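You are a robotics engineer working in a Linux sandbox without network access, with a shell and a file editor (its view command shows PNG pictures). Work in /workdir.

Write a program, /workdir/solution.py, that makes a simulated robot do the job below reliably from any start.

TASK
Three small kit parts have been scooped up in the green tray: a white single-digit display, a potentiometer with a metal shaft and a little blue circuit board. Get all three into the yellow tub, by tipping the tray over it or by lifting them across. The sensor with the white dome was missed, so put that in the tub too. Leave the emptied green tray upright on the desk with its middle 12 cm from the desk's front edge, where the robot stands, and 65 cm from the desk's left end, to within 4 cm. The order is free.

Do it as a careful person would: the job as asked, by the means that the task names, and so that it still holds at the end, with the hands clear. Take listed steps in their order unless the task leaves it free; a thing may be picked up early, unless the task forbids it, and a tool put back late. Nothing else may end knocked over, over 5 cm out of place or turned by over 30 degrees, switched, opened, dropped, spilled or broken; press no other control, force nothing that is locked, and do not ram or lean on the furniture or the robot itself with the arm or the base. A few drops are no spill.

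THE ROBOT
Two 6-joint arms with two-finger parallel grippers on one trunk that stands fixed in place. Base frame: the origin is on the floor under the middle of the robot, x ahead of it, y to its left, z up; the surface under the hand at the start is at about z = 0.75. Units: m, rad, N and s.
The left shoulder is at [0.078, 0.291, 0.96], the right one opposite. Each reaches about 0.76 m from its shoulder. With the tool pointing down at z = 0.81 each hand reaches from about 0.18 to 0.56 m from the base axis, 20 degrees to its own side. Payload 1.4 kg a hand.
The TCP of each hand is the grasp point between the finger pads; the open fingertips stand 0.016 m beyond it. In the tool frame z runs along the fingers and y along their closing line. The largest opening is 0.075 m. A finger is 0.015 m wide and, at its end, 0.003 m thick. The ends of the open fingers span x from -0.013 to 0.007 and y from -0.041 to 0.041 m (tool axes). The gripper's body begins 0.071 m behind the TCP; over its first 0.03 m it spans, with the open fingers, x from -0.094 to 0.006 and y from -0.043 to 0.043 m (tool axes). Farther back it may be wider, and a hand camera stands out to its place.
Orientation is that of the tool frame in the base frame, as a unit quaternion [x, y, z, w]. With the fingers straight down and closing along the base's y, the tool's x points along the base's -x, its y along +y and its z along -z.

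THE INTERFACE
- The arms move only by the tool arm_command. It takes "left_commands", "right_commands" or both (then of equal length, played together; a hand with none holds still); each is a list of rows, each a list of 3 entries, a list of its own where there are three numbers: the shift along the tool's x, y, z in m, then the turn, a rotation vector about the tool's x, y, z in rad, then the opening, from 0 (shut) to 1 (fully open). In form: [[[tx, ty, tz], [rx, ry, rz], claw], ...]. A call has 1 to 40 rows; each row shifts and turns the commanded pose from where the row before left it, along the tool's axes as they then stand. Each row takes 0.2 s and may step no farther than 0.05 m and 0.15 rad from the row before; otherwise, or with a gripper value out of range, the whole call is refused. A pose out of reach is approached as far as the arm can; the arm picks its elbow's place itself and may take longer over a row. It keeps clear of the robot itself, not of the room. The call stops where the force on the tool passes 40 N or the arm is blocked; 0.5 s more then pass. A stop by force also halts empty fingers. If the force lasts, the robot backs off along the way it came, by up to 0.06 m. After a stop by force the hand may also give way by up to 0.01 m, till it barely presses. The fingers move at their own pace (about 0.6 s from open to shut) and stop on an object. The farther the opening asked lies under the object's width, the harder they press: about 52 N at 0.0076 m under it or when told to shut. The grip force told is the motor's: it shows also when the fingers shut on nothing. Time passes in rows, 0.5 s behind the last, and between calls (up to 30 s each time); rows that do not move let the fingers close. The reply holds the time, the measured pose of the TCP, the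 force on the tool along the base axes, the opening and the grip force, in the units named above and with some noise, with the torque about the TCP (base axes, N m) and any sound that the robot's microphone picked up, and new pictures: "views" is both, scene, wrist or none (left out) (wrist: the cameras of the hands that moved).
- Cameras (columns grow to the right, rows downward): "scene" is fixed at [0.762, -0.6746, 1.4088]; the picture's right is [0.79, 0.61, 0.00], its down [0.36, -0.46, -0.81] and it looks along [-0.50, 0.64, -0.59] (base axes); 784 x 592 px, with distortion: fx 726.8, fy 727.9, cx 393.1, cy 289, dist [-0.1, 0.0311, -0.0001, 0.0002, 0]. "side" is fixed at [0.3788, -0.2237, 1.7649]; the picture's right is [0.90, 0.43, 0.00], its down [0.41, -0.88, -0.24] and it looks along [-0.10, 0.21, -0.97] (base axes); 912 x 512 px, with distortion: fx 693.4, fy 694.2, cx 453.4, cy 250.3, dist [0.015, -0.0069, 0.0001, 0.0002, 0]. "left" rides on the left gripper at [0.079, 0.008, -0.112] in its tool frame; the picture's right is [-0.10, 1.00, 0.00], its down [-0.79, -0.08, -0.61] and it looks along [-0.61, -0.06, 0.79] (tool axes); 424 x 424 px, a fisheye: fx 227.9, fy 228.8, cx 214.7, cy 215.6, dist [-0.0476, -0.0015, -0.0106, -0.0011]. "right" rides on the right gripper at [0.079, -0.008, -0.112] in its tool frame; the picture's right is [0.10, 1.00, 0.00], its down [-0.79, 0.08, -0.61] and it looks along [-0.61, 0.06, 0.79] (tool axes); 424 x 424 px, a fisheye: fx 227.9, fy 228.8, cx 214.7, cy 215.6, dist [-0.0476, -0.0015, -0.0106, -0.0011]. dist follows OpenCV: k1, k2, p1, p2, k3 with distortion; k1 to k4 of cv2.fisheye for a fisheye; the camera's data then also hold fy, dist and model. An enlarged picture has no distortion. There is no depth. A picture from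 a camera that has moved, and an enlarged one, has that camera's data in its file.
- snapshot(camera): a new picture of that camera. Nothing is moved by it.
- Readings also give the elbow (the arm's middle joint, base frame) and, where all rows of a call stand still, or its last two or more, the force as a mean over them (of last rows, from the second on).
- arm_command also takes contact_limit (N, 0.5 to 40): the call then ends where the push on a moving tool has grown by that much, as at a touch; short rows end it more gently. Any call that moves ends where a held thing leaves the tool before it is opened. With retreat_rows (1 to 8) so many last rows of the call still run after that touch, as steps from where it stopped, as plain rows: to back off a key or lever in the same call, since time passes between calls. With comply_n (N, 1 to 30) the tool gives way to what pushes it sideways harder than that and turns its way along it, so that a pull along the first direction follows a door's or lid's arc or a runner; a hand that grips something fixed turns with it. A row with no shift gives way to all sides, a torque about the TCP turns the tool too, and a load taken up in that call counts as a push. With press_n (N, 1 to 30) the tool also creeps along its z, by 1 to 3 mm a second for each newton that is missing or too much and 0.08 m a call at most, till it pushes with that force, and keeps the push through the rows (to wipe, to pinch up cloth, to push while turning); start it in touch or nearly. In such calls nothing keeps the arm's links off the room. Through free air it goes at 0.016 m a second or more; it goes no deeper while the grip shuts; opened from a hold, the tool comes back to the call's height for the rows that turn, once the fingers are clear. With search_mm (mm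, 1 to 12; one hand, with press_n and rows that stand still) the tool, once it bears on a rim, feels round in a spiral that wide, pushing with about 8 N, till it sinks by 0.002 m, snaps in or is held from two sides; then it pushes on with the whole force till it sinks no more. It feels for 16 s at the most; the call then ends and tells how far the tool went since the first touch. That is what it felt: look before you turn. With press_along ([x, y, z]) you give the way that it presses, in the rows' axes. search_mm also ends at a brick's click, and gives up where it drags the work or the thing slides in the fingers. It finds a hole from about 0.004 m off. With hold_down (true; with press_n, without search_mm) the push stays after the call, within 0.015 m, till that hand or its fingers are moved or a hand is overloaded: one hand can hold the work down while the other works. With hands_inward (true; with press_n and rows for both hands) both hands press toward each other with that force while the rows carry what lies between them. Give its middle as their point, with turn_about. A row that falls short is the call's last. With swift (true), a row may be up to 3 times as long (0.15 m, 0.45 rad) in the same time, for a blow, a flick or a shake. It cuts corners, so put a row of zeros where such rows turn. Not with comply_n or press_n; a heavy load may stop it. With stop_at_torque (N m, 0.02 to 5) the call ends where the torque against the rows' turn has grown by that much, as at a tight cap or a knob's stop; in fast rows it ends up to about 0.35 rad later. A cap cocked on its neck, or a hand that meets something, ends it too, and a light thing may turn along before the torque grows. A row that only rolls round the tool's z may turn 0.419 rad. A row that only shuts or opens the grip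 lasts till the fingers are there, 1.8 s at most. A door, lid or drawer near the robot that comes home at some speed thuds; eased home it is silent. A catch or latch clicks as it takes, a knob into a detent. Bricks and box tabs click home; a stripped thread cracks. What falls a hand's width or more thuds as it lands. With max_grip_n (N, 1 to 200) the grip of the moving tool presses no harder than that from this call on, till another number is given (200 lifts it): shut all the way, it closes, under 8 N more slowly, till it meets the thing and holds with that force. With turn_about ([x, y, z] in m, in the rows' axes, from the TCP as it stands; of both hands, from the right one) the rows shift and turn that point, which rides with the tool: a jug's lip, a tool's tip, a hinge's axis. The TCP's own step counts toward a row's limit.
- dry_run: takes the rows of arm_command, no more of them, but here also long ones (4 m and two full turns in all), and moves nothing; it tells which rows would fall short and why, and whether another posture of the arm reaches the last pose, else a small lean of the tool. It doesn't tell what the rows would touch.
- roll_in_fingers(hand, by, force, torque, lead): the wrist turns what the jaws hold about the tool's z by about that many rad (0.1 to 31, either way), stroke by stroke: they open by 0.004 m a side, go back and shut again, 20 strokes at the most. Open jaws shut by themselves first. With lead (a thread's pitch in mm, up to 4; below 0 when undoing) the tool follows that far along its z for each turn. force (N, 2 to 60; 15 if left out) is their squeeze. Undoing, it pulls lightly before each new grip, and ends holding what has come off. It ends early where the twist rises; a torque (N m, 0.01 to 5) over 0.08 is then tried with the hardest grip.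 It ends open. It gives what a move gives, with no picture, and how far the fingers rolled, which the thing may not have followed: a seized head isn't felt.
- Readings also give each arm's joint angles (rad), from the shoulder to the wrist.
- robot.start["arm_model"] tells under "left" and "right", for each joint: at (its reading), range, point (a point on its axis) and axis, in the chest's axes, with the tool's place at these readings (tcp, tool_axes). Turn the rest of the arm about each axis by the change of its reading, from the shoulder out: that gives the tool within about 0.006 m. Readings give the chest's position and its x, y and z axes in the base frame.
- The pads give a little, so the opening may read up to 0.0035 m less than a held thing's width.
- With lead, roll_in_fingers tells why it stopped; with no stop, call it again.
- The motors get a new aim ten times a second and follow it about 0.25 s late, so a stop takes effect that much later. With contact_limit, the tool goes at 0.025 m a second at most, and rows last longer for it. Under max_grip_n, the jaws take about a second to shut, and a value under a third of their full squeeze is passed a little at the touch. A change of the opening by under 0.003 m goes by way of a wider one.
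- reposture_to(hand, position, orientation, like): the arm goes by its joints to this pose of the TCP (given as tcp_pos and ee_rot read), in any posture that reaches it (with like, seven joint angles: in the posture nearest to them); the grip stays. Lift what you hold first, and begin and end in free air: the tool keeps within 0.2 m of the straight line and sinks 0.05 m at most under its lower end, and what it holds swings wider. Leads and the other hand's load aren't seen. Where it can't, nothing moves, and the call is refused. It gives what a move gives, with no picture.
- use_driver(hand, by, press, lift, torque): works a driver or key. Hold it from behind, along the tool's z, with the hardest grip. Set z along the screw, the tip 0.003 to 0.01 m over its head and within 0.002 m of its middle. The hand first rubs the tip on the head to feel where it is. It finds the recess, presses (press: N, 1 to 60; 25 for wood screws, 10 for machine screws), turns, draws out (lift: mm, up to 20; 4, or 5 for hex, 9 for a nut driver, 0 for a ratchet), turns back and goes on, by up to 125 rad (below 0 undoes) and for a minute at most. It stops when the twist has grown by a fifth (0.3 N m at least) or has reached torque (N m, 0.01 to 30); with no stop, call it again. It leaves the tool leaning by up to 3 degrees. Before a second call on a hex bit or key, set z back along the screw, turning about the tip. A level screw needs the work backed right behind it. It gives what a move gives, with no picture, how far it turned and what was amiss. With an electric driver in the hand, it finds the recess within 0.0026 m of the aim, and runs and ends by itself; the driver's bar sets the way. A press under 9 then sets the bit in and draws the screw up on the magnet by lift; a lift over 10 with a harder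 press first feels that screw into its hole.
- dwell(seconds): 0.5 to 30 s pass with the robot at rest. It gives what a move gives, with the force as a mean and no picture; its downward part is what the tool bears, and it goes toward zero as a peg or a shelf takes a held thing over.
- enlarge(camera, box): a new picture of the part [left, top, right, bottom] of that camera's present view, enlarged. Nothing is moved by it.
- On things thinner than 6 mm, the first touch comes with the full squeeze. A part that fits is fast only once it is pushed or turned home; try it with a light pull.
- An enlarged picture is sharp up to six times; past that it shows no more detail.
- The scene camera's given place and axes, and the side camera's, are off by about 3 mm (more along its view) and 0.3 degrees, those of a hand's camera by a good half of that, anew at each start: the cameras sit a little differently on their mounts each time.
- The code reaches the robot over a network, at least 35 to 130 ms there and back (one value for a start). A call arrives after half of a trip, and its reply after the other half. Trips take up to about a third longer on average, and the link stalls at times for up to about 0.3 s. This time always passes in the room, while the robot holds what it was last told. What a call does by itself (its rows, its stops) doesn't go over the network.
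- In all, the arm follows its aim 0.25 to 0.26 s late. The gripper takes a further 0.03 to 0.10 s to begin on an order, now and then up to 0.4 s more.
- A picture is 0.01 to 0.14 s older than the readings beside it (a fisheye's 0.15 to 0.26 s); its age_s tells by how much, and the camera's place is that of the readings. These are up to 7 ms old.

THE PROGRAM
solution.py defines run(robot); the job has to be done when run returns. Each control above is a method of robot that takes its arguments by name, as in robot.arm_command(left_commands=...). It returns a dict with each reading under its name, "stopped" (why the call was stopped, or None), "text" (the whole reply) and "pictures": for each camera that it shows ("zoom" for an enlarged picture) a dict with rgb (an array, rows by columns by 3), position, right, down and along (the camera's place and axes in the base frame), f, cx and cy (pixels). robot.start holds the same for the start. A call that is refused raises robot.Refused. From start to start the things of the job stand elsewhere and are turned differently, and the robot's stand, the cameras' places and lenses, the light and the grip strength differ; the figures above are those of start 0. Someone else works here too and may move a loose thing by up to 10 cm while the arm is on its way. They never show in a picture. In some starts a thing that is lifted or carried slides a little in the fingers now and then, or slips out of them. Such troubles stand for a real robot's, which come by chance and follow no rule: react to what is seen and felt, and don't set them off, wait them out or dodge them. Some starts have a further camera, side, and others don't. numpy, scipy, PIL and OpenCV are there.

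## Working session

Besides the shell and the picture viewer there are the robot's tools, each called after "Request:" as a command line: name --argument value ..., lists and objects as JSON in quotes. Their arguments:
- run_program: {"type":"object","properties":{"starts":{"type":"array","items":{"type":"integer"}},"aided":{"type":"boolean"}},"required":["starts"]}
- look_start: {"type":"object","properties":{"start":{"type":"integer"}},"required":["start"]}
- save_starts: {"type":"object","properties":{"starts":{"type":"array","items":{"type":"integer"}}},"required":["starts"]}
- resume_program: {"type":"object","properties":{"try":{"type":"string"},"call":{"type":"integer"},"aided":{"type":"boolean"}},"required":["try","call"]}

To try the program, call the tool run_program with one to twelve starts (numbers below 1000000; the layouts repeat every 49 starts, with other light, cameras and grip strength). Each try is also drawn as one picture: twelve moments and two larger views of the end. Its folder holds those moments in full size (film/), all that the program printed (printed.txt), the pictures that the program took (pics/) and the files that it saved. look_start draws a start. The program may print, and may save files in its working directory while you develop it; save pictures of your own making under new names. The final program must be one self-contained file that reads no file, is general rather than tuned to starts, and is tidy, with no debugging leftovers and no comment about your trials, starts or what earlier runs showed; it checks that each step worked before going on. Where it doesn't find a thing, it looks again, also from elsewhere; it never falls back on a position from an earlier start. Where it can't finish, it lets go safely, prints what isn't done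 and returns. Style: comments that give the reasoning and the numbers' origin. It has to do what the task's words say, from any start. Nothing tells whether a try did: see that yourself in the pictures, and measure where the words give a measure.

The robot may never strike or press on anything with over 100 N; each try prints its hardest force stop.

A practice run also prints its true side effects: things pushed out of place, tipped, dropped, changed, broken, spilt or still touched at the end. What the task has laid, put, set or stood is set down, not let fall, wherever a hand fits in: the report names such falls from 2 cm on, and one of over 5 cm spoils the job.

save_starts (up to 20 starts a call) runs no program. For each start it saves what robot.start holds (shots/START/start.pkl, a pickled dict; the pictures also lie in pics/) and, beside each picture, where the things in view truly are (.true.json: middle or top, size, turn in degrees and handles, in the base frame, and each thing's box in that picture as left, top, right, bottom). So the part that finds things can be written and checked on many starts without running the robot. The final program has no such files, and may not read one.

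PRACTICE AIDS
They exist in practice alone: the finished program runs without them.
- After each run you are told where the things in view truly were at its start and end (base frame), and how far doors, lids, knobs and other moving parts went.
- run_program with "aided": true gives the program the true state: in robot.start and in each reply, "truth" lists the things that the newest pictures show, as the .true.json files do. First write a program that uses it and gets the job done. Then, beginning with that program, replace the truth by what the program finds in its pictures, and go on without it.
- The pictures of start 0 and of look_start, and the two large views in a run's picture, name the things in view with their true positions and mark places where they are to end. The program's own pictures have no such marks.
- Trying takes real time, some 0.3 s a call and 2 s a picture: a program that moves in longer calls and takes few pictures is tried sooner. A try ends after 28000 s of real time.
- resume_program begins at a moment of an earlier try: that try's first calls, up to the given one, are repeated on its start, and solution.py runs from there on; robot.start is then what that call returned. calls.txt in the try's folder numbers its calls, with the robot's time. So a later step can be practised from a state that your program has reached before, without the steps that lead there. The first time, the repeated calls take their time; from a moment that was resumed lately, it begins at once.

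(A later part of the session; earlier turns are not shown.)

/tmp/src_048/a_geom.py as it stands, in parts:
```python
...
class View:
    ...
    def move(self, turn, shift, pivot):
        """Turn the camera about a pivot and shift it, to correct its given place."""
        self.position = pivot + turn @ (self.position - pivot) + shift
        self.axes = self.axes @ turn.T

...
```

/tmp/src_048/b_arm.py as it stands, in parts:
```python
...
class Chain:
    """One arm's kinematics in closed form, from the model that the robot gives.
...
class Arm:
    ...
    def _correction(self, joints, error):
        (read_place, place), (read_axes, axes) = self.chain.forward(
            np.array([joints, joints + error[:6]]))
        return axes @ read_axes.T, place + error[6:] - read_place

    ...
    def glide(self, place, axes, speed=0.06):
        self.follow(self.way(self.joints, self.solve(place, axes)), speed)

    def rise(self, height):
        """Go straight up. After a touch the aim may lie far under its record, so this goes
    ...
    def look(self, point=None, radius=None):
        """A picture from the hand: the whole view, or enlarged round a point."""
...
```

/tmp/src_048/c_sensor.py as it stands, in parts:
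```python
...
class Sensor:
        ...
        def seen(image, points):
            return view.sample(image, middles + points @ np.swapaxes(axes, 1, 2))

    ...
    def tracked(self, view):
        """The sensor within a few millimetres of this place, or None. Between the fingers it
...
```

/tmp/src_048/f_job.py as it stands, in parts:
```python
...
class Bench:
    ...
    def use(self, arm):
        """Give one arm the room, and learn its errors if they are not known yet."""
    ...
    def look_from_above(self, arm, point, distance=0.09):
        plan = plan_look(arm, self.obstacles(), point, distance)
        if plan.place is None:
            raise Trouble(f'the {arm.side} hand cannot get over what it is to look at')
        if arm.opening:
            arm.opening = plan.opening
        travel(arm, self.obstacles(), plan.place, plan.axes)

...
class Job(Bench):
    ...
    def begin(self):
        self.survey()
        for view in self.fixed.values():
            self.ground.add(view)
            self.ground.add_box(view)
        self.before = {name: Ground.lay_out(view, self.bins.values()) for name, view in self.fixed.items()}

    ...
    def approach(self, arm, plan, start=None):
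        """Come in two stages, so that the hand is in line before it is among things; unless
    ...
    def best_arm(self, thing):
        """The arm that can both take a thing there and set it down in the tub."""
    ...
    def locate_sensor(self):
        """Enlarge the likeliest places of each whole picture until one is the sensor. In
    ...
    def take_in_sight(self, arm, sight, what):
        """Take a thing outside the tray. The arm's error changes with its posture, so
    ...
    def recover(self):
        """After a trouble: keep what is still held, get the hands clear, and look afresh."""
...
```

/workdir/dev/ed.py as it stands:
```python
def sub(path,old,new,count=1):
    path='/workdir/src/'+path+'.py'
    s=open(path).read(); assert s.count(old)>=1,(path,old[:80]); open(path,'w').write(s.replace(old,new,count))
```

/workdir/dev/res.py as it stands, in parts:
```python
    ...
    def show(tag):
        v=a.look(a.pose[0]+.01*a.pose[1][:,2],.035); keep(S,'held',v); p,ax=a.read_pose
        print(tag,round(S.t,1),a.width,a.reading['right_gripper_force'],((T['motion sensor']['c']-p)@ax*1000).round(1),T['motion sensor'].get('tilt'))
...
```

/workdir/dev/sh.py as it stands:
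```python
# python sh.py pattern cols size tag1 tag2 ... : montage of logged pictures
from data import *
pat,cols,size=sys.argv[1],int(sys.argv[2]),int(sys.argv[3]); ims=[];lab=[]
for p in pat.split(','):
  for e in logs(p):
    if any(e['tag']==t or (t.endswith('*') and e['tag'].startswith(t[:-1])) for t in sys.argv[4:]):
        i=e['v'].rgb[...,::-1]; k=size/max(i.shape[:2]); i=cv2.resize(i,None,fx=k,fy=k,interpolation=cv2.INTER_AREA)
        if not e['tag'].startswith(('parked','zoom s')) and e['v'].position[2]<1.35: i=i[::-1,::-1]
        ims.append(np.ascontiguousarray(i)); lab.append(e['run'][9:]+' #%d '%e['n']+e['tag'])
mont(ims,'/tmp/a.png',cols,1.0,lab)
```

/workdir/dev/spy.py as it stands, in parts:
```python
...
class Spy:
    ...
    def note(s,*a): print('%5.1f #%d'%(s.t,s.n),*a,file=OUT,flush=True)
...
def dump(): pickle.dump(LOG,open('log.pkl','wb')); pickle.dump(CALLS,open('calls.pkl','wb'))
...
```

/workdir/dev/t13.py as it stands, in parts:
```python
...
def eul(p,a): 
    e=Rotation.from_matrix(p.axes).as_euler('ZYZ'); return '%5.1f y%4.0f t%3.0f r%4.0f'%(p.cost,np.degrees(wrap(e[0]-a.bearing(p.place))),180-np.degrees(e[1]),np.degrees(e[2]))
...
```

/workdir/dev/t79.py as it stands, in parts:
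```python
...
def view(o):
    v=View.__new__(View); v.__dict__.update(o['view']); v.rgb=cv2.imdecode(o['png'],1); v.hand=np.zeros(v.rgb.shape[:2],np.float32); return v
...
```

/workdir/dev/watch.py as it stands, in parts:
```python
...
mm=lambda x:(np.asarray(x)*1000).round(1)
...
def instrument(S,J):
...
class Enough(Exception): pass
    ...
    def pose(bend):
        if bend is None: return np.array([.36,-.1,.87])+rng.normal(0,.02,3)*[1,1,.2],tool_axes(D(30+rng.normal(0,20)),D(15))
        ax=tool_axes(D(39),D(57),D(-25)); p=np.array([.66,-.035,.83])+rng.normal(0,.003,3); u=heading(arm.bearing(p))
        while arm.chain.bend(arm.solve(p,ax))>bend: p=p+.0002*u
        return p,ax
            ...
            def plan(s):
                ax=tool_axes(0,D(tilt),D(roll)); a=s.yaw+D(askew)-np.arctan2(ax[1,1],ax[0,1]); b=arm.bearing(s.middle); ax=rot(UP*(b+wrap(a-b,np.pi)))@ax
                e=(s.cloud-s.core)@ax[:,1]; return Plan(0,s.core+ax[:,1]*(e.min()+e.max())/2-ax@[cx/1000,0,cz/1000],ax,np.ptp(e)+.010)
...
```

Request:
run_program --starts '[2019,12]' --aided true

```text
start 2019: the program ran to its end; ended at 184 s after 131 calls; force stops 0; side effects: none; picture: runs/051_start2019/film.png
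truly, at the start (base frame, m): motion sensor middle [0.619, -0.007, 0.764], turned -34.0 degrees; spent cell tub top [0.294, 0.047, 0.752], turned -124.0 degrees; motor driver board middle [0.437, 0.2, 0.76], turned -90.0 degrees; single-digit display middle [0.375, 0.197, 0.759], turned -90.0 degrees; potentiometer middle [0.406, 0.205, 0.762], turned -90.0 degrees; parts tray middle [0.393, 0.21, 0.763], turned 0.0 degrees; desk middle [0.65, -0.1, 0.375], turned -90.0 degrees; potentiometer shaft middle [0.418, 0.2, 0.762], turned to 0.0 degrees (shut 0.0, open 300.0); remote right key middle [0.515, -0.27, 0.759], slid to -0.0 (shut 0.0, open 0.0); remote three key middle [0.511, -0.252, 0.759], slid to -0.0 (shut 0.0, open 0.0); remote up key middle [0.529, -0.278, 0.759], slid to -0.0 (shut 0.0, open 0.0); remote six key middle [0.509, -0.242, 0.759], slid to -0.0 (shut 0.0, open 0.0); remote ok key middle [0.526, -0.268, 0.759], slid to -0.0 (shut 0.0, open 0.0); fresh alkaline cell middle [0.557, -0.39, 0.761], turned -90.0 degrees; remote down key middle [0.524, -0.259, 0.759], slid to -0.0 (shut 0.0, open 0.0); remote nine key middle [0.506, -0.232, 0.759], slid to -0.0 (shut 0.0, open 0.0)
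truly, at the end (base frame, m): motion sensor middle [0.619, -0.007, 0.764], turned -34.0 degrees; spent cell tub top [0.294, 0.047, 0.752], turned -124.0 degrees; motor driver board middle [0.437, 0.2, 0.76], turned -90.0 degrees; single-digit display middle [0.375, 0.197, 0.759], turned -90.0 degrees; potentiometer middle [0.406, 0.205, 0.762], turned -90.0 degrees; parts tray middle [0.393, 0.21, 0.763], turned 0.0 degrees; desk middle [0.65, -0.1, 0.375], turned -90.0 degrees; contact spring middle [0.657, -0.026, 0.761], slid to -0.0 (shut 0.0, open 0.008); black battery lead middle [0.637, -0.08, 0.755]; contact spring middle [0.671, -0.053, 0.761], slid to -0.0 (shut 0.0, open 0.008); red battery lead middle [0.64, -0.082, 0.755]; ultrasonic sensor middle [0.546, -0.059, 0.759], turned -105.0 degrees; sealed controller board pack middle [0.536, -0.01, 0.76], turned 0.0 degrees; battery holder middle [0.685, -0.037, 0.76], turned 28.0 degrees; contact spring middle [0.685, 0.006, 0.761], slid to -0.0 (shut 0.0, open 0.008); jumper wire middle [0.626, 0.054, 0.756], turned 0.0 degrees
truly, parts that move: potentiometer shaft turns from 0 (shut) to 300 (open) degrees: 0 at the start, 0 to 0 on the way, 0 at the end; remote right key slides from 0 (shut) to 0 (open) mm: -0 at the start, -0 to -0 on the way, -0 at the end; remote three key slides from 0 (shut) to 0 (open) mm: -0 at the start, -0 to -0 on the way, -0 at the end; remote up key slides from 0 (shut) to 0 (open) mm: -0 at the start, -0 to -0 on the way, -0 at the end; remote six key slides from 0 (shut) to 0 (open) mm: -0 at the start, -0 to -0 on the way, -0 at the end; remote ok key slides from 0 (shut) to 0 (open) mm: -0 at the start, -0 to -0 on the way, -0 at the end; remote down key slides from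 0 (shut) to 0 (open) mm: -0 at the start, -0 to -0 on the way, -0 at the end; remote nine key slides from 0 (shut) to 0 (open) mm: -0 at the start, -0 to -0 on the way, -0 at the end
sense [-1.  1.  1. -1. -1. -1.]
sw -33.0 left/up/far [0.1 0.6 0.8]
sw -21.0 left/up/far [2.8 1.8 1.8]
sw -18.0 left/up/far [2.6 1.8 1.4]
sw -14.0 left/up/far [3.1 1.5 1.3]
sw -12.0 left/up/far [2.8 1.7 2.2]
sw -11.0 left/up/far [3.  1.8 2.1]
sw 0.0 left/up/far [3.1 1.4 0.9]
sw 2.0 left/up/far [2.8 1.3 1.6]
sw 12.0 left/up/far [3.  1.4 1.7]
sw 7.0 left/up/far [ 0.3  0.6 -0.3]
sw 3.0 left/up/far [-0.   0.5  0. ]
sw 3.0 left/up/far [-0.1  0.8 -0.2]
sw -2.0 left/up/far [-0.1  0.8 -0.3]
sw -5.0 left/up/far [-0.2  0.4 -0.3]
sw -12.0 left/up/far [0.1 0.8 0.3]
1 -0.04 -2.0 left/up/far [2.9 1.1 1.7]
1 0.04 5.0 left/up/far [-0.   1.3 -0.6]
2 -0.04 7.0 left/up/far [2.9 1.5 1.3]
2 0.04 -7.0 left/up/far [0.9 1.3 0.2]
3 -0.04 -5.0 left/up/far [ 0.8  1.4 -0.5]
3 0.04 13.0 left/up/far [1.7 0.3 0.3]
4 -0.04 0.0 left/up/far [2.2 2.1 1.4]
4 0.04 10.0 left/up/far [1.3 1.4 1. ]
5 -0.04 -2.0 left/up/far [ 0.2  1.  -0.4]
5 0.04 4.0 left/up/far [1.7 0.9 1.2]

start 12: the program ran to its end; ended at 154 s after 121 calls; force stops 0; side effects: none; picture: runs/051_start12/film.png
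truly, at the start (base frame, m): motion sensor middle [0.645, -0.301, 0.764], turned -79.0 degrees; spent cell tub top [0.366, -0.014, 0.752], turned 170.0 degrees; motor driver board middle [0.662, -0.026, 0.76], turned -135.0 degrees; single-digit display middle [0.617, 0.016, 0.759], turned -135.0 degrees; potentiometer middle [0.644, -0.001, 0.762], turned -135.0 degrees; parts tray middle [0.638, 0.013, 0.763], turned -45.0 degrees; desk middle [0.601, -0.389, 0.375], turned -135.0 degrees; fresh alkaline cell middle [0.331, -0.528, 0.761], turned -135.0 degrees; fresh alkaline cell middle [0.343, -0.54, 0.761], turned -135.0 degrees; spent cell tub middle [0.366, -0.014, 0.775], turned 170.0 degrees; fresh alkaline cell middle [0.355, -0.552, 0.761], turned -135.0 degrees; remote up key middle [0.39, -0.429, 0.759], slid to -0.0 (shut 0.0, open 0.0); remote right key middle [0.386, -0.414, 0.759], slid to -0.0 (shut 0.0, open 0.0); tray of fresh cells middle [0.361, -0.559, 0.76], turned -135.0 degrees; fresh alkaline cell middle [0.367, -0.565, 0.761], turned -135.0 degrees; fan rig switch middle [0.162, -0.614, 0.779], slid to 0.0 (shut 0.0, open 0.008)
truly, at the end (base frame, m): motion sensor middle [0.645, -0.301, 0.764], turned -79.0 degrees; spent cell tub top [0.366, -0.014, 0.752], turned 170.0 degrees; motor driver board middle [0.662, -0.026, 0.76], turned -135.0 degrees; single-digit display middle [0.617, 0.016, 0.759], turned -135.0 degrees; potentiometer middle [0.644, -0.001, 0.762], turned -135.0 degrees; parts tray middle [0.638, 0.013, 0.763], turned -45.0 degrees; desk middle [0.601, -0.389, 0.375], turned -135.0 degrees; jumper wire middle [0.693, -0.263, 0.756], turned -45.0 degrees; contact spring middle [0.7, -0.338, 0.761], slid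 to -0.0 (shut 0.0, open 0.008); black battery lead middle [0.606, -0.365, 0.755]; sealed controller board pack middle [0.584, -0.244, 0.76], turned -45.0 degrees; red battery lead middle [0.607, -0.369, 0.755]; ultrasonic sensor middle [0.557, -0.286, 0.759], turned -150.0 degrees; battery holder middle [0.671, -0.369, 0.76], turned -17.0 degrees; rainbow ribbon cable middle [0.672, -0.201, 0.766], turned -45.0 degrees; contact spring middle [0.692, -0.367, 0.761], slid to -0.0 (shut 0.0, open 0.008)
truly, parts that move: remote up key slides from 0 (shut) to 0 (open) mm: -0 at the start, -0 to -0 on the way, -0 at the end; remote right key slides from 0 (shut) to 0 (open) mm: -0 at the start, -0 to -0 on the way, -0 at the end; fan rig switch slides from 0 (shut) to 8 (open) mm: 0 at the start, 0 to 0 on the way, 0 at the end; remote ok key slides from 0 (shut) to 0 (open) mm: -0 at the start, -0 to -0 on the way, -0 at the end; fan rig shaft turns from 0 (shut) to 360 (open) degrees: 0 at the start, 0 to 0 on the way, 0 at the end; potentiometer shaft turns from 0 (shut) to 300 (open) degrees: 0 at the start, 0 to 0 on the way, 0 at the end; kit box lid turns from 0 (shut) to 186 (open) degrees: 186 at the start, 186 to 186 on the way, 186 at the end; contact spring slides from 0 (shut) to 8 (open) mm: -0 at the start, -0 to -0 on the way, -0 at the end
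sense [ 0.6448 -0.269   1.     -1.     -1.     -1.    ]
sw -30.0 left/up/far [-3.8  1.4  0.2]
sw -23.0 left/up/far [-0.5  1.6  0.6]
sw -16.0 left/up/far [-0.1  1.   0.8]
sw -12.0 left/up/far [-0.   0.8  1. ]
sw -12.0 left/up/far [-0.   0.6  0.6]
sw -5.0 left/up/far [-0.2 -0.1  0.5]
sw -7.0 left/up/far [-0.   0.2 -0.4]
sw 2.0 left/up/far [ 0.4 -0.5 -0.3]
sw 10.0 left/up/far [ 0.6 -1.3  0.1]
sw 5.0 left/up/far [-2.1 -1.2 -0.4]
sw 3.0 left/up/far [-2.9 -1.4 -0.6]
sw 3.0 left/up/far [-2.7 -0.8 -0.3]
sw -2.0 left/up/far [-2.8 -1.2 -0.6]
sw -7.0 left/up/far [-3.  -0.7 -0.5]
sw -9.0 left/up/far [-3.1 -0.4 -0.5]
1 -0.04 2.0 left/up/far [-1.5 -1.4 -0.1]
1 0.04 -3.0 left/up/far [-1.7  0.1 -0.1]
2 -0.04 -4.0 left/up/far [-2.3 -1.5 -0.3]
2 0.04 -2.0 left/up/far [-1.   0.2 -0.2]
3 -0.04 -9.0 left/up/far [-1.6 -1.5 -0.4]
3 0.04 10.0 left/up/far [-0.4 -0.3 -0.2]
4 -0.04 -5.0 left/up/far [-2.7 -0.8 -0.2]
4 0.04 5.0 left/up/far [-1.4 -0.7 -0. ]
5 -0.04 2.0 left/up/far [-1.9 -0.7 -0.6]
5 0.04 2.0 left/up/far [-1.  -0.8  0.1]
```

```bash
cd /workdir && cat dev/ed.py && cd dev && python - <<'E'
from ed import sub
sub('b_arm','''    # Friction holds each joint this far (rad) behind its aim, as aims and readings show.
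    # The shoulder's grows with its load: by so much for each metre that the arm spans.
    FRICTION, FRICTION_BY_SPAN = np.array([0.003, 0.003, 0.006, 0.005, 0.005, 0.005]), 0.021
''','''    # No weight takes up the play in the swivel's gear, so the arm trails that motor by this
    # much (rad): a thing 0.6 m away seems to jump by 3.4 mm when the motor turns back.
    BACKLASH = 0.0028
    # Friction holds each joint this far (rad) behind its aim, as aims and readings show.
    # The shoulder's grows with its load: by so much for each metre that the arm spans.
    FRICTION, FRICTION_BY_SPAN = np.array([0.003 + BACKLASH, 0.003, 0.006, 0.005, 0.005, 0.005]), 0.021
''')
sub('b_arm','''        self.error, self.sightings = np.zeros(9), []
        self.aim = self.joints
''','''        self.error, self.sightings, self.trail = np.zeros(9), [], 0.0
        self.aim = self.joints
''')
sub('b_arm','''    @property
    def joints(self):
        return np.array(self.reading[f'{self.side}_joint angles'])[Chain.JOINTS]
''','''    @property
    def motors(self):
        return np.array(self.reading[f'{self.side}_joint angles'])[Chain.JOINTS]

    @property
    def joints(self):
        return self.motors - self.trail * np.eye(6)[0]
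''')
sub('b_arm','''        turn, shift = self._correction(self.joints, self.error)
        return place + shift, turn @ axes
''','''        turn, shift = self._misreading()
        return place + shift, turn @ axes
''')
sub('b_arm','''    def learn(self, turn, shift, doubt):''','''    def _misreading(self):
        return self._correction(self.motors, self.error - self.trail * np.eye(9)[0])

    def learn(self, turn, shift, doubt):''')
sub('b_arm','''            self.reading = self.robot.arm_command(**{f'{self.side}_commands': rows}, **options)
''','''            swivel = self.motors[0]
            self.reading = self.robot.arm_command(**{f'{self.side}_commands': rows}, **options)
            # A long way may have turned back, so there its last sense counts.
            turned = self.sense[0] if np.ptp(aims[:, 0]) > 0.03 else self.motors[0] - swivel
            self.trail = np.clip(self.trail + turned, -self.BACKLASH, self.BACKLASH)
''')
sub('b_arm','''self.aim, self.sense = self.joints, np.zeros(6)''','''self.aim, self.sense = self.motors, np.zeros(6)''')
sub('b_arm','''        turn, shift = self._correction(self.joints, self.error)
        view.move(turn, shift + self.pose[1] @ self.eye_error''','''        turn, shift = self._misreading()
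        view.move(turn, shift + self.pose[1] @ self.eye_error''')
E
cat >> watch.py <<'E'

def aim_test(robot,times=3):
    """Goes in round the sensor several times without shutting; tells how far it is then seen from where it was expected."""
    S=Spy(robot,False); J=Job(S); instrument(S,J); T=S.T
    def pos(): return ' '.join('%s%s'%(k[:3],mm(T[k]['c']-c0[k])[:2].round()) for k in c0 if np.linalg.norm(T[k]['c']-c0[k])>.0011)
    def pick(arm,plan,*a):
        arm.opening=plan.opening; e=J.approach(arm,plan); off=(arm.pose[0]-plan.place); s=J.sensor; seen=s.tracked(arm.look(s.middle,.04))
        F=rot(UP*(np.arctan2(plan.axes[1,1],plan.axes[0,1])-np.pi/2))
        print(eul(plan,arm),'o%.0f'%mm(plan.opening),'fwd/left/up: read',mm(off@F),'unread',seen and mm((s.middle-seen.middle)@F),'trail %.1f'%(arm.trail*1000),pos())
        arm.glide(plan.place+.01*(UP-plan.axes[:,2]),plan.axes); arm.rise(plan.place[2]+CARRY)
    try:
        J.begin(); J.pick=pick; c0={}
        for k in range(times):
            J.sensor=J.sensor or J.locate_sensor(); arm=J.use(J.best_arm(J.sensor)); J.look_from_above(arm,J.sensor.middle); arm.look()
            c0=c0 or {k:T[k]['c'] for k in('motion sensor','battery holder','black battery lead') if k in T}
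            try: J.take_in_sight(arm,partial(J.sight_sensor,arm),'sensor')
            except Trouble as t: print('Trouble',t); J.recover()
    except Exception: S.note(traceback.format_exc()); print('CRASH',traceback.format_exc()[-200:])
    dump()
E
cd .. && cat > solution.py <<'E'
import sys; sys.path.insert(0,'/workdir/dev')
import watch
def run(robot): watch.aim_test(robot)
E
python -c "import solution"; rm -f notes.txt
```

```text
def sub(path,old,new,count=1):
    path='/workdir/src/'+path+'.py'
    s=open(path).read(); assert s.count(old)>=1,(path,old[:80]); open(path,'w').write(s.replace(old,new,count))
```

Request:
run_program --starts '[2019,12,209,1025]' --aided true

```text
start 2019: the program ran to its end; ended at 157 s after 92 calls; force stops 0; side effects: none; picture: runs/052_start2019/film.png
truly, at the start (base frame, m): motion sensor middle [0.619, -0.007, 0.764], turned -34.0 degrees; spent cell tub top [0.294, 0.047, 0.752], turned -124.0 degrees; motor driver board middle [0.437, 0.2, 0.76], turned -90.0 degrees; single-digit display middle [0.375, 0.197, 0.759], turned -90.0 degrees; potentiometer middle [0.406, 0.205, 0.762], turned -90.0 degrees; parts tray middle [0.393, 0.21, 0.763], turned 0.0 degrees; desk middle [0.65, -0.1, 0.375], turned -90.0 degrees; potentiometer shaft middle [0.418, 0.2, 0.762], turned to 0.0 degrees (shut 0.0, open 300.0); remote right key middle [0.515, -0.27, 0.759], slid to -0.0 (shut 0.0, open 0.0); remote three key middle [0.511, -0.252, 0.759], slid to -0.0 (shut 0.0, open 0.0); remote up key middle [0.529, -0.278, 0.759], slid to -0.0 (shut 0.0, open 0.0); remote six key middle [0.509, -0.242, 0.759], slid to -0.0 (shut 0.0, open 0.0); remote ok key middle [0.526, -0.268, 0.759], slid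 to -0.0 (shut 0.0, open 0.0); fresh alkaline cell middle [0.557, -0.39, 0.761], turned -90.0 degrees; remote down key middle [0.524, -0.259, 0.759], slid to -0.0 (shut 0.0, open 0.0); remote nine key middle [0.506, -0.232, 0.759], slid to -0.0 (shut 0.0, open 0.0)
truly, at the end (base frame, m): motion sensor middle [0.619, -0.007, 0.764], turned -34.0 degrees; spent cell tub top [0.294, 0.047, 0.752], turned -124.0 degrees; motor driver board middle [0.437, 0.2, 0.76], turned -90.0 degrees; single-digit display middle [0.375, 0.197, 0.759], turned -90.0 degrees; potentiometer middle [0.406, 0.205, 0.762], turned -90.0 degrees; parts tray middle [0.393, 0.21, 0.763], turned 0.0 degrees; desk middle [0.65, -0.1, 0.375], turned -90.0 degrees; contact spring middle [0.659, -0.025, 0.761], slid to -0.0 (shut 0.0, open 0.008); contact spring middle [0.672, -0.052, 0.761], slid to -0.0 (shut 0.0, open 0.008); black battery lead middle [0.639, -0.078, 0.755]; red battery lead middle [0.642, -0.08, 0.755]; jumper wire middle [0.626, 0.054, 0.756], turned 0.0 degrees; contact spring middle [0.688, 0.006, 0.761], slid to -0.0 (shut 0.0, open 0.008); battery holder middle [0.686, -0.036, 0.76], turned 26.0 degrees; ultrasonic sensor middle [0.546, -0.059, 0.759], turned -105.0 degrees; sealed controller board pack middle [0.536, -0.01, 0.76], turned 0.0 degrees
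truly, parts that move: potentiometer shaft turns from 0 (shut) to 300 (open) degrees: 0 at the start, 0 to 0 on the way, 0 at the end; remote right key slides from 0 (shut) to 0 (open) mm: -0 at the start, -0 to -0 on the way, -0 at the end; remote three key slides from 0 (shut) to 0 (open) mm: -0 at the start, -0 to -0 on the way, -0 at the end; remote up key slides from 0 (shut) to 0 (open) mm: -0 at the start, -0 to -0 on the way, -0 at the end; remote six key slides from 0 (shut) to 0 (open) mm: -0 at the start, -0 to -0 on the way, -0 at the end; remote ok key slides from 0 (shut) to 0 (open) mm: -0 at the start, -0 to -0 on the way, -0 at the end; remote down key slides from 0 (shut) to 0 (open) mm: -0 at the start, -0 to -0 on the way, -0 at the end; remote nine key slides from 0 (shut) to 0 (open) mm: -0 at the start, -0 to -0 on the way, -0 at the end
  3.7 y  28 t 49 r   0 o38 fwd/left/up: read [ 0.5 -0.4 -0.2] unread [0.3 0.2 0.2] trail 2.8 bla[1. 1.]
  3.4 y  29 t 49 r   0 o38 fwd/left/up: read [1.1 0.3 0.2] unread [0.3 0.5 0. ] trail -2.2 bla[2. 1.]
  3.3 y  28 t 50 r   0 o38 fwd/left/up: read [ 0.2  0.2 -0.2] unread [ 1.2  0.5 -0.3] trail -0.2 bla[2. 2.]

start 12: the program ran to its end; ended at 149 s after 89 calls; force stops 0; side effects: none; picture: runs/052_start12/film.png
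truly, at the start (base frame, m): motion sensor middle [0.645, -0.301, 0.764], turned -79.0 degrees; spent cell tub top [0.366, -0.014, 0.752], turned 170.0 degrees; motor driver board middle [0.662, -0.026, 0.76], turned -135.0 degrees; single-digit display middle [0.617, 0.016, 0.759], turned -135.0 degrees; potentiometer middle [0.644, -0.001, 0.762], turned -135.0 degrees; parts tray middle [0.638, 0.013, 0.763], turned -45.0 degrees; desk middle [0.601, -0.389, 0.375], turned -135.0 degrees; fresh alkaline cell middle [0.331, -0.528, 0.761], turned -135.0 degrees; fresh alkaline cell middle [0.343, -0.54, 0.761], turned -135.0 degrees; spent cell tub middle [0.366, -0.014, 0.775], turned 170.0 degrees; fresh alkaline cell middle [0.355, -0.552, 0.761], turned -135.0 degrees; remote up key middle [0.39, -0.429, 0.759], slid to -0.0 (shut 0.0, open 0.0); remote right key middle [0.386, -0.414, 0.759], slid to -0.0 (shut 0.0, open 0.0); tray of fresh cells middle [0.361, -0.559, 0.76], turned -135.0 degrees; fresh alkaline cell middle [0.367, -0.565, 0.761], turned -135.0 degrees; fan rig switch middle [0.162, -0.614, 0.779], slid to 0.0 (shut 0.0, open 0.008)
truly, at the end (base frame, m): motion sensor middle [0.645, -0.301, 0.764], turned -79.0 degrees; spent cell tub top [0.366, -0.014, 0.752], turned 170.0 degrees; motor driver board middle [0.662, -0.026, 0.76], turned -135.0 degrees; single-digit display middle [0.617, 0.016, 0.759], turned -135.0 degrees; potentiometer middle [0.644, -0.001, 0.762], turned -135.0 degrees; parts tray middle [0.638, 0.013, 0.763], turned -45.0 degrees; desk middle [0.601, -0.389, 0.375], turned -135.0 degrees; black battery lead middle [0.608, -0.366, 0.755]; red battery lead middle [0.609, -0.369, 0.755]; ultrasonic sensor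 middle [0.557, -0.286, 0.759], turned -148.0 degrees; contact spring middle [0.702, -0.34, 0.761], slid to -0.0 (shut 0.0, open 0.008); jumper wire middle [0.696, -0.263, 0.756], turned -44.0 degrees; battery holder middle [0.672, -0.369, 0.76], turned -18.0 degrees; sealed controller board pack middle [0.583, -0.243, 0.76], turned -46.0 degrees; humidity sensor middle [0.603, -0.384, 0.755], turned -42.0 degrees; contact spring middle [0.693, -0.368, 0.761], slid to -0.0 (shut 0.0, open 0.008)
truly, parts that move: remote up key slides from 0 (shut) to 0 (open) mm: -0 at the start, -0 to -0 on the way, -0 at the end; remote right key slides from 0 (shut) to 0 (open) mm: -0 at the start, -0 to -0 on the way, -0 at the end; fan rig switch slides from 0 (shut) to 8 (open) mm: 0 at the start, 0 to 0 on the way, 0 at the end; remote ok key slides from 0 (shut) to 0 (open) mm: -0 at the start, -0 to -0 on the way, -0 at the end; fan rig shaft turns from 0 (shut) to 360 (open) degrees: 0 at the start, 0 to 0 on the way, 0 at the end; potentiometer shaft turns from 0 (shut) to 300 (open) degrees: 0 at the start, 0 to 0 on the way, 0 at the end; kit box lid turns from 0 (shut) to 186 (open) degrees: 186 at the start, 186 to 186 on the way, 186 at the end; remote three key slides from 0 (shut) to 0 (open) mm: -0 at the start, -0 to -0 on the way, -0 at the end
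Trouble the sensor is not where it seemed to be
  2.3 y  13 t 37 r  -0 o38 fwd/left/up: read [ 1.3 -0.7  3. ] unread [1.3 0.2 3.8] trail -2.8 
  2.5 y  13 t 38 r   0 o38 fwd/left/up: read [-0.2 -0.8 -0.6] unread [1.4 2.1 2.7] trail -2.8

start 209: the program ran to its end; ended at 135 s after 86 calls; force stops 0; side effects: none; picture: runs/052_start209/film.png
truly, at the start (base frame, m): motion sensor middle [0.669, -0.057, 0.764], turned -34.0 degrees; spent cell tub top [0.349, -0.055, 0.752], turned -28.0 degrees; motor driver board middle [0.487, 0.15, 0.76], turned -90.0 degrees; single-digit display middle [0.425, 0.147, 0.759], turned -90.0 degrees; potentiometer middle [0.456, 0.155, 0.762], turned -90.0 degrees; parts tray middle [0.442, 0.16, 0.763], turned 0.0 degrees; desk middle [0.7, -0.15, 0.375], turned -90.0 degrees; spent cell tub middle [0.349, -0.055, 0.775], turned -28.0 degrees; remote three key middle [0.561, -0.302, 0.759], slid to -0.0 (shut 0.0, open 0.0); remote six key middle [0.559, -0.292, 0.759], slid to -0.0 (shut 0.0, open 0.0); remote nine key middle [0.556, -0.282, 0.759], slid to -0.0 (shut 0.0, open 0.0); remote hash key middle [0.554, -0.273, 0.759], slid to -0.0 (shut 0.0, open 0.0); remote two key middle [0.571, -0.3, 0.759], slid to -0.0 (shut 0.0, open 0.0); remote five key middle [0.569, -0.29, 0.759], slid to -0.0 (shut 0.0, open 0.0); sleeved remote control middle [0.57, -0.294, 0.756], turned -168.0 degrees; remote eight key middle [0.567, -0.28, 0.759], slid to -0.0 (shut 0.0, open 0.0)
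truly, at the end (base frame, m): motion sensor middle [0.669, -0.057, 0.764], turned -34.0 degrees; spent cell tub top [0.349, -0.055, 0.752], turned -28.0 degrees; motor driver board middle [0.487, 0.15, 0.76], turned -90.0 degrees; single-digit display middle [0.425, 0.147, 0.759], turned -90.0 degrees; potentiometer middle [0.456, 0.155, 0.762], turned -90.0 degrees; parts tray middle [0.442, 0.16, 0.763], turned 0.0 degrees; desk middle [0.7, -0.15, 0.375], turned -90.0 degrees; black battery lead middle [0.688, -0.13, 0.755]; red battery lead middle [0.691, -0.131, 0.755]; jumper wire middle [0.676, 0.004, 0.756], turned 0.0 degrees; contact spring middle [0.738, -0.045, 0.761], slid to -0.0 (shut 0.0, open 0.008); battery holder middle [0.737, -0.087, 0.76], turned 27.0 degrees; ultrasonic sensor middle [0.596, -0.109, 0.759], turned -103.0 degrees; sealed controller board pack middle [0.583, -0.06, 0.76], turned -1.0 degrees; humidity sensor middle [0.698, -0.145, 0.755], turned 3.0 degrees; contact spring middle [0.751, -0.071, 0.761], slid to -0.0 (shut 0.0, open 0.008)
truly, parts that move: remote three key slides from 0 (shut) to 0 (open) mm: -0 at the start, -0 to -0 on the way, -0 at the end; remote six key slides from 0 (shut) to 0 (open) mm: -0 at the start, -0 to -0 on the way, -0 at the end; remote nine key slides from 0 (shut) to 0 (open) mm: -0 at the start, -0 to -0 on the way, -0 at the end; remote hash key slides from 0 (shut) to 0 (open) mm: -0 at the start, -0 to -0 on the way, -0 at the end; remote two key slides from 0 (shut) to 0 (open) mm: -0 at the start, -0 to -0 on the way, -0 at the end; remote five key slides from 0 (shut) to 0 (open) mm: -0 at the start, -0 to -0 on the way, -0 at the end; remote eight key slides from 0 (shut) to 0 (open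) mm: -0 at the start, -0 to -0 on the way, -0 at the end; fan rig switch slides from 0 (shut) to 8 (open) mm: 0 at the start, 0 to 0 on the way, 0 at the end
  4.7 y  31 t 50 r  -6 o38 fwd/left/up: read [ 0.4  1.8 -1.4] unread [-0.6  1.   0.5] trail -2.8 
  4.8 y  30 t 51 r  -7 o38 fwd/left/up: read [ 1.4 -0.9  3.2] unread [0.4 0.2 0.3] trail 2.8 
  4.8 y  30 t 51 r  -7 o38 fwd/left/up: read [-0.6  0.7 -1.7] unread [-0.1  0.  -0.1] trail -2.8

start 1025: the program ran to its end; ended at 191 s after 124 calls; force stops 0; side effects: none; picture: runs/052_start1025/film.png
truly, at the start (base frame, m): motion sensor middle [0.719, -0.057, 0.764], turned -34.0 degrees; spent cell tub top [0.371, 0.043, 0.752], turned -95.0 degrees; motor driver board middle [0.537, 0.15, 0.76], turned -90.0 degrees; single-digit display middle [0.475, 0.147, 0.759], turned -90.0 degrees; potentiometer middle [0.506, 0.155, 0.762], turned -90.0 degrees; parts tray middle [0.492, 0.16, 0.763], turned 0.0 degrees; desk middle [0.75, -0.15, 0.375], turned -90.0 degrees; spent cell tub middle [0.371, 0.043, 0.775], turned -95.0 degrees; potentiometer shaft middle [0.518, 0.15, 0.762], turned to 0.0 degrees (shut 0.0, open 300.0); sleeved remote control middle [0.62, -0.294, 0.756], turned -168.0 degrees; left kit box clip middle [0.657, 0.311, 0.766], turned to 80.0 degrees (shut 0.0, open 80.0); fan rig switch middle [0.599, -0.62, 0.779], slid to 0.0 (shut 0.0, open 0.008); fresh alkaline cell middle [0.657, -0.44, 0.761], turned -90.0 degrees; sealed character display pack middle [0.579, -0.165, 0.761], turned 0.0 degrees; fresh alkaline cell middle [0.674, -0.44, 0.761], turned -90.0 degrees
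truly, at the end (base frame, m): motion sensor middle [0.719, -0.057, 0.764], turned -34.0 degrees; spent cell tub top [0.371, 0.043, 0.752], turned -95.0 degrees; motor driver board middle [0.537, 0.15, 0.76], turned -90.0 degrees; single-digit display middle [0.475, 0.147, 0.759], turned -90.0 degrees; potentiometer middle [0.506, 0.155, 0.762], turned -90.0 degrees; parts tray middle [0.492, 0.16, 0.763], turned 0.0 degrees; desk middle [0.75, -0.15, 0.375], turned -90.0 degrees; contact spring middle [0.757, -0.076, 0.761], slid to -0.0 (shut 0.0, open 0.008); contact spring middle [0.771, -0.103, 0.761], slid to -0.0 (shut 0.0, open 0.008); black battery lead middle [0.737, -0.13, 0.755]; contact spring middle [0.785, -0.044, 0.761], slid to -0.0 (shut 0.0, open 0.008); jumper wire middle [0.726, 0.004, 0.756], turned 0.0 degrees; red battery lead middle [0.74, -0.132, 0.755]; ultrasonic sensor middle [0.646, -0.109, 0.759], turned -103.0 degrees; sealed controller board pack middle [0.634, -0.06, 0.76], turned -1.0 degrees; battery holder middle [0.785, -0.087, 0.76], turned 28.0 degrees
truly, parts that move: potentiometer shaft turns from 0 (shut) to 300 (open) degrees: 0 at the start, 0 to 0 on the way, 0 at the end; left kit box clip turns from 0 (shut) to 80 (open) degrees: 80 at the start, 80 to 80 on the way, 80 at the end; fan rig switch slides from 0 (shut) to 8 (open) mm: 0 at the start, 0 to 0 on the way, 0 at the end; kit box lid turns from 0 (shut) to 186 (open) degrees: 186 at the start, 186 to 186 on the way, 186 at the end; contact spring slides from 0 (shut) to 8 (open) mm: -0 at the start, -0 to -0 on the way, -0 at the end
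 12.4 y  26 t 54 r -16 o38 fwd/left/up: read [-0.6 -0.5 -2.4] unread [-3.8  0.3 -0. ] trail -2.8 
 12.5 y  26 t 54 r -16 o38 fwd/left/up: read [ 0.1  0.3 -0.9] unread [-3.6  0.5  1.5] trail 2.8 
 12.2 y  26 t 54 r -16 o38 fwd/left/up: read [-0.1  0.6 -1. ] unread [-4.1  1.9 -0.3] trail 2.8
```

```bash
cd /workdir && grep -vE "survey|fingers|eye" runs/052_start12/notes.txt | cut -c1-170; grep -vE "survey|fingers|eye" runs/052_start1025/notes.txt | cut -c1-170 | head -40; cd dev; python sh.py 052_start12 4 400 sensor
```

```text
  7.6 #9   fit_sensor [ 0.647  -0.302   0.7621] 0.69
 34.7 #18   rim share 0.51
 34.7 #18 inspect right green tray [9.4 4.3] -1.1 [-2.7  0.4  0.6 -5.2 -9.7 -0.5] [-25. -41. -20.]
 41.2 #23 inspect right yellow tub [-16.6 -20.1] -2.0 [ 0.8  1.8 -0.1 -1.2 -1.6  4.1] [ -8. -52.   6.]
 58.2 #34   fit_sensor [ 0.6484 -0.3007  0.7621] 0.3
 58.2 #34 TROUBLE sight_sensor the sensor is not where it seemed to be
 58.2 #34 == recover
 63.7 #42   fit_sensor [ 0.842  -0.452   0.7621] 0.35
 63.7 #43   fit_sensor [ 0.608  -0.548   0.7621] 0.33
 63.7 #44   fit_sensor [ 0.881  -0.353   0.7621] 0.3
 63.7 #45   fit_sensor [ 0.65   -0.524   0.7621] 0.32
 93.0 #50   fit_sensor [ 0.641  -0.329   0.7621] 0.78
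102.3 #55   fit_sensor [ 0.6427 -0.3276  0.7621] 0.73
102.3 #55   sharp ('0.45', array([ 1.6, -0.1, -0.9]), np.float64(2.0))
102.3 #55 sight 0.45 [ 0.6438 -0.3306  0.7614] 99.0
106.8 #58   fit_sensor [ 0.6438 -0.3306  0.7614] 0.77
106.8 #58   sharp ('0.42', array([ 2. ,  0.4, -0.8]), np.float64(1.8))
106.8 #58 sight 0.42 [ 0.6412 -0.3323  0.764 ] 99.0
115.9 #65 approach right 3.3   2.3 y  13 t 37 r  -0 o 38.0 err [ 1.4 -0.5  3. ] bend 1.02
116.9 #67   sharp ('0.42', array([ 0.3, -0.3,  0.2]), np.float64(-0.6))
116.9 #67   tracked ('0.42', array([-1.3, -0.4, -3.8]), np.float64(-0.6))
128.4 #74   fit_sensor [ 0.6412 -0.3323  0.764 ] 0.78
128.4 #74   sharp ('0.35', array([ 2.6, -0.1, -1.9]), np.float64(1.8))
128.4 #74 sight 0.35 [ 0.6443 -0.3304  0.7612] 99.0
133.2 #77   fit_sensor [ 0.6443 -0.3304  0.7612] 0.78
133.2 #77   sharp ('0.44', array([ 2.4,  0.4, -0.9]), np.float64(1.9))
133.2 #77 sight 0.44 [ 0.6417 -0.3322  0.7636] 100.0
143.9 #85 approach right 1.0   2.5 y  13 t 38 r   0 o 38.2 err [-0.  -0.8 -0.6] bend 1.05
145.0 #87   sharp ('0.37', array([-0.3, -0.6,  0.5]), np.float64(-1.7))
145.0 #87   tracked ('0.37', array([-1. , -2.3, -2.7]), np.float64(-1.7))
  6.4 #9   fit_sensor [ 0.713  -0.461   0.7621] 0.38
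  6.4 #10   fit_sensor [ 0.743  -0.464   0.7621] 0.38
  6.4 #11   fit_sensor [ 0.662  -0.464   0.7621] 0.38
  6.4 #12   fit_sensor [ 0.593  -0.686   0.7621] 0.32
  6.4 #13   fit_sensor [0.479  0.145  0.7621] 0.34
 31.7 #22   rim share 0.4
 31.7 #22 SEARCH green tray
 39.6 #27   rim share 0.46
 39.6 #27 SEARCH green tray
 46.1 #32   rim share 0.45
 46.1 #32 SEARCH green tray
 52.9 #37   rim share 0.44
 52.9 #37 TROUBLE inspect the green tray was not seen from close by
 58.3 #40 inspect right yellow tub [ 1.7 -5. ] 0.1 [-0.6  0.5  0.3  2.7  1.3 -1. ] [ 7. -1. -0.]
 80.7 #51   fit_sensor [0.476  0.127  0.7621] 0.51
 82.5 #53   fit_sensor [ 0.719  -0.074   0.7621] 0.8
 92.0 #58   fit_sensor [ 0.7196 -0.0699  0.7621] 0.81
 92.0 #58   sharp ('0.56', array([ 3.7,  1.4, -3.1]), np.float64(0.7))
 92.0 #58 sight 0.56 [ 0.7203 -0.0701  0.762 ] 145.0
 98.4 #61   fit_sensor [ 0.7203 -0.0701  0.762 ] 0.71
 98.4 #61   sharp ('0.43', array([ 1. ,  1.5, -0.5]), np.float64(-0.3))
 98.4 #61 sight 0.43 [ 0.7201 -0.0688  0.7618] 145.0
115.4 #74 approach right 2.6  12.4 y  26 t 54 r -16 o 37.9 err [ 0.1 -0.8 -2.4] bend 0.34
116.5 #76   sharp ('0.41', array([ 1.9,  3.3, -0.3]), np.float64(0.2))
116.5 #76   tracked ('0.41', array([2.5, 2.9, 0. ]), np.float64(0.2))
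129.6 #83   fit_sensor [ 0.7201 -0.0688  0.7618] 0.81
129.6 #83   sharp ('0.54', array([ 6. ,  2.2, -4.9]), np.float64(1.3))
129.6 #83 sight 0.54 [ 0.7206 -0.0707  0.763 ] 145.0
135.3 #86   fit_sensor [ 0.7206 -0.0707  0.763 ] 0.69
135.3 #86   sharp ('0.47', array([ 0.8,  1.4, -0.4]), np.float64(-0.9))
135.3 #86 sight 0.47 [ 0.7198 -0.0688  0.7619] 144.0
154.6 #100 approach right 1.0  12.5 y  26 t 54 r -16 o 38.0 err [-0.2  0.3 -0.9] bend 0.36
155.7 #102   sharp ('0.42', array([ 1.9,  3.1, -1.5]), np.float64(0.8))
155.7 #102   tracked ('0.42', array([ 2.5,  2.7, -1.5]), np.float64(0.8))
169.0 #109   fit_sensor [ 0.7198 -0.0688  0.7619] 0.79
169.0 #109   sharp ('0.55', array([ 4.8,  1.8, -4. ]), np.float64(0.6))
169.0 #109 sight 0.55 [ 0.7205 -0.0712  0.7631] 145.0
174.9 #112   fit_sensor [ 0.7205 -0.0712  0.7631] 0.7
174.9 #112   sharp ('0.41', array([ 1.1,  1.8, -0.6]), np.float64(-0.2))
174.9 #112 sight 0.41 [ 0.7198 -0.0688  0.7617] 145.0
```

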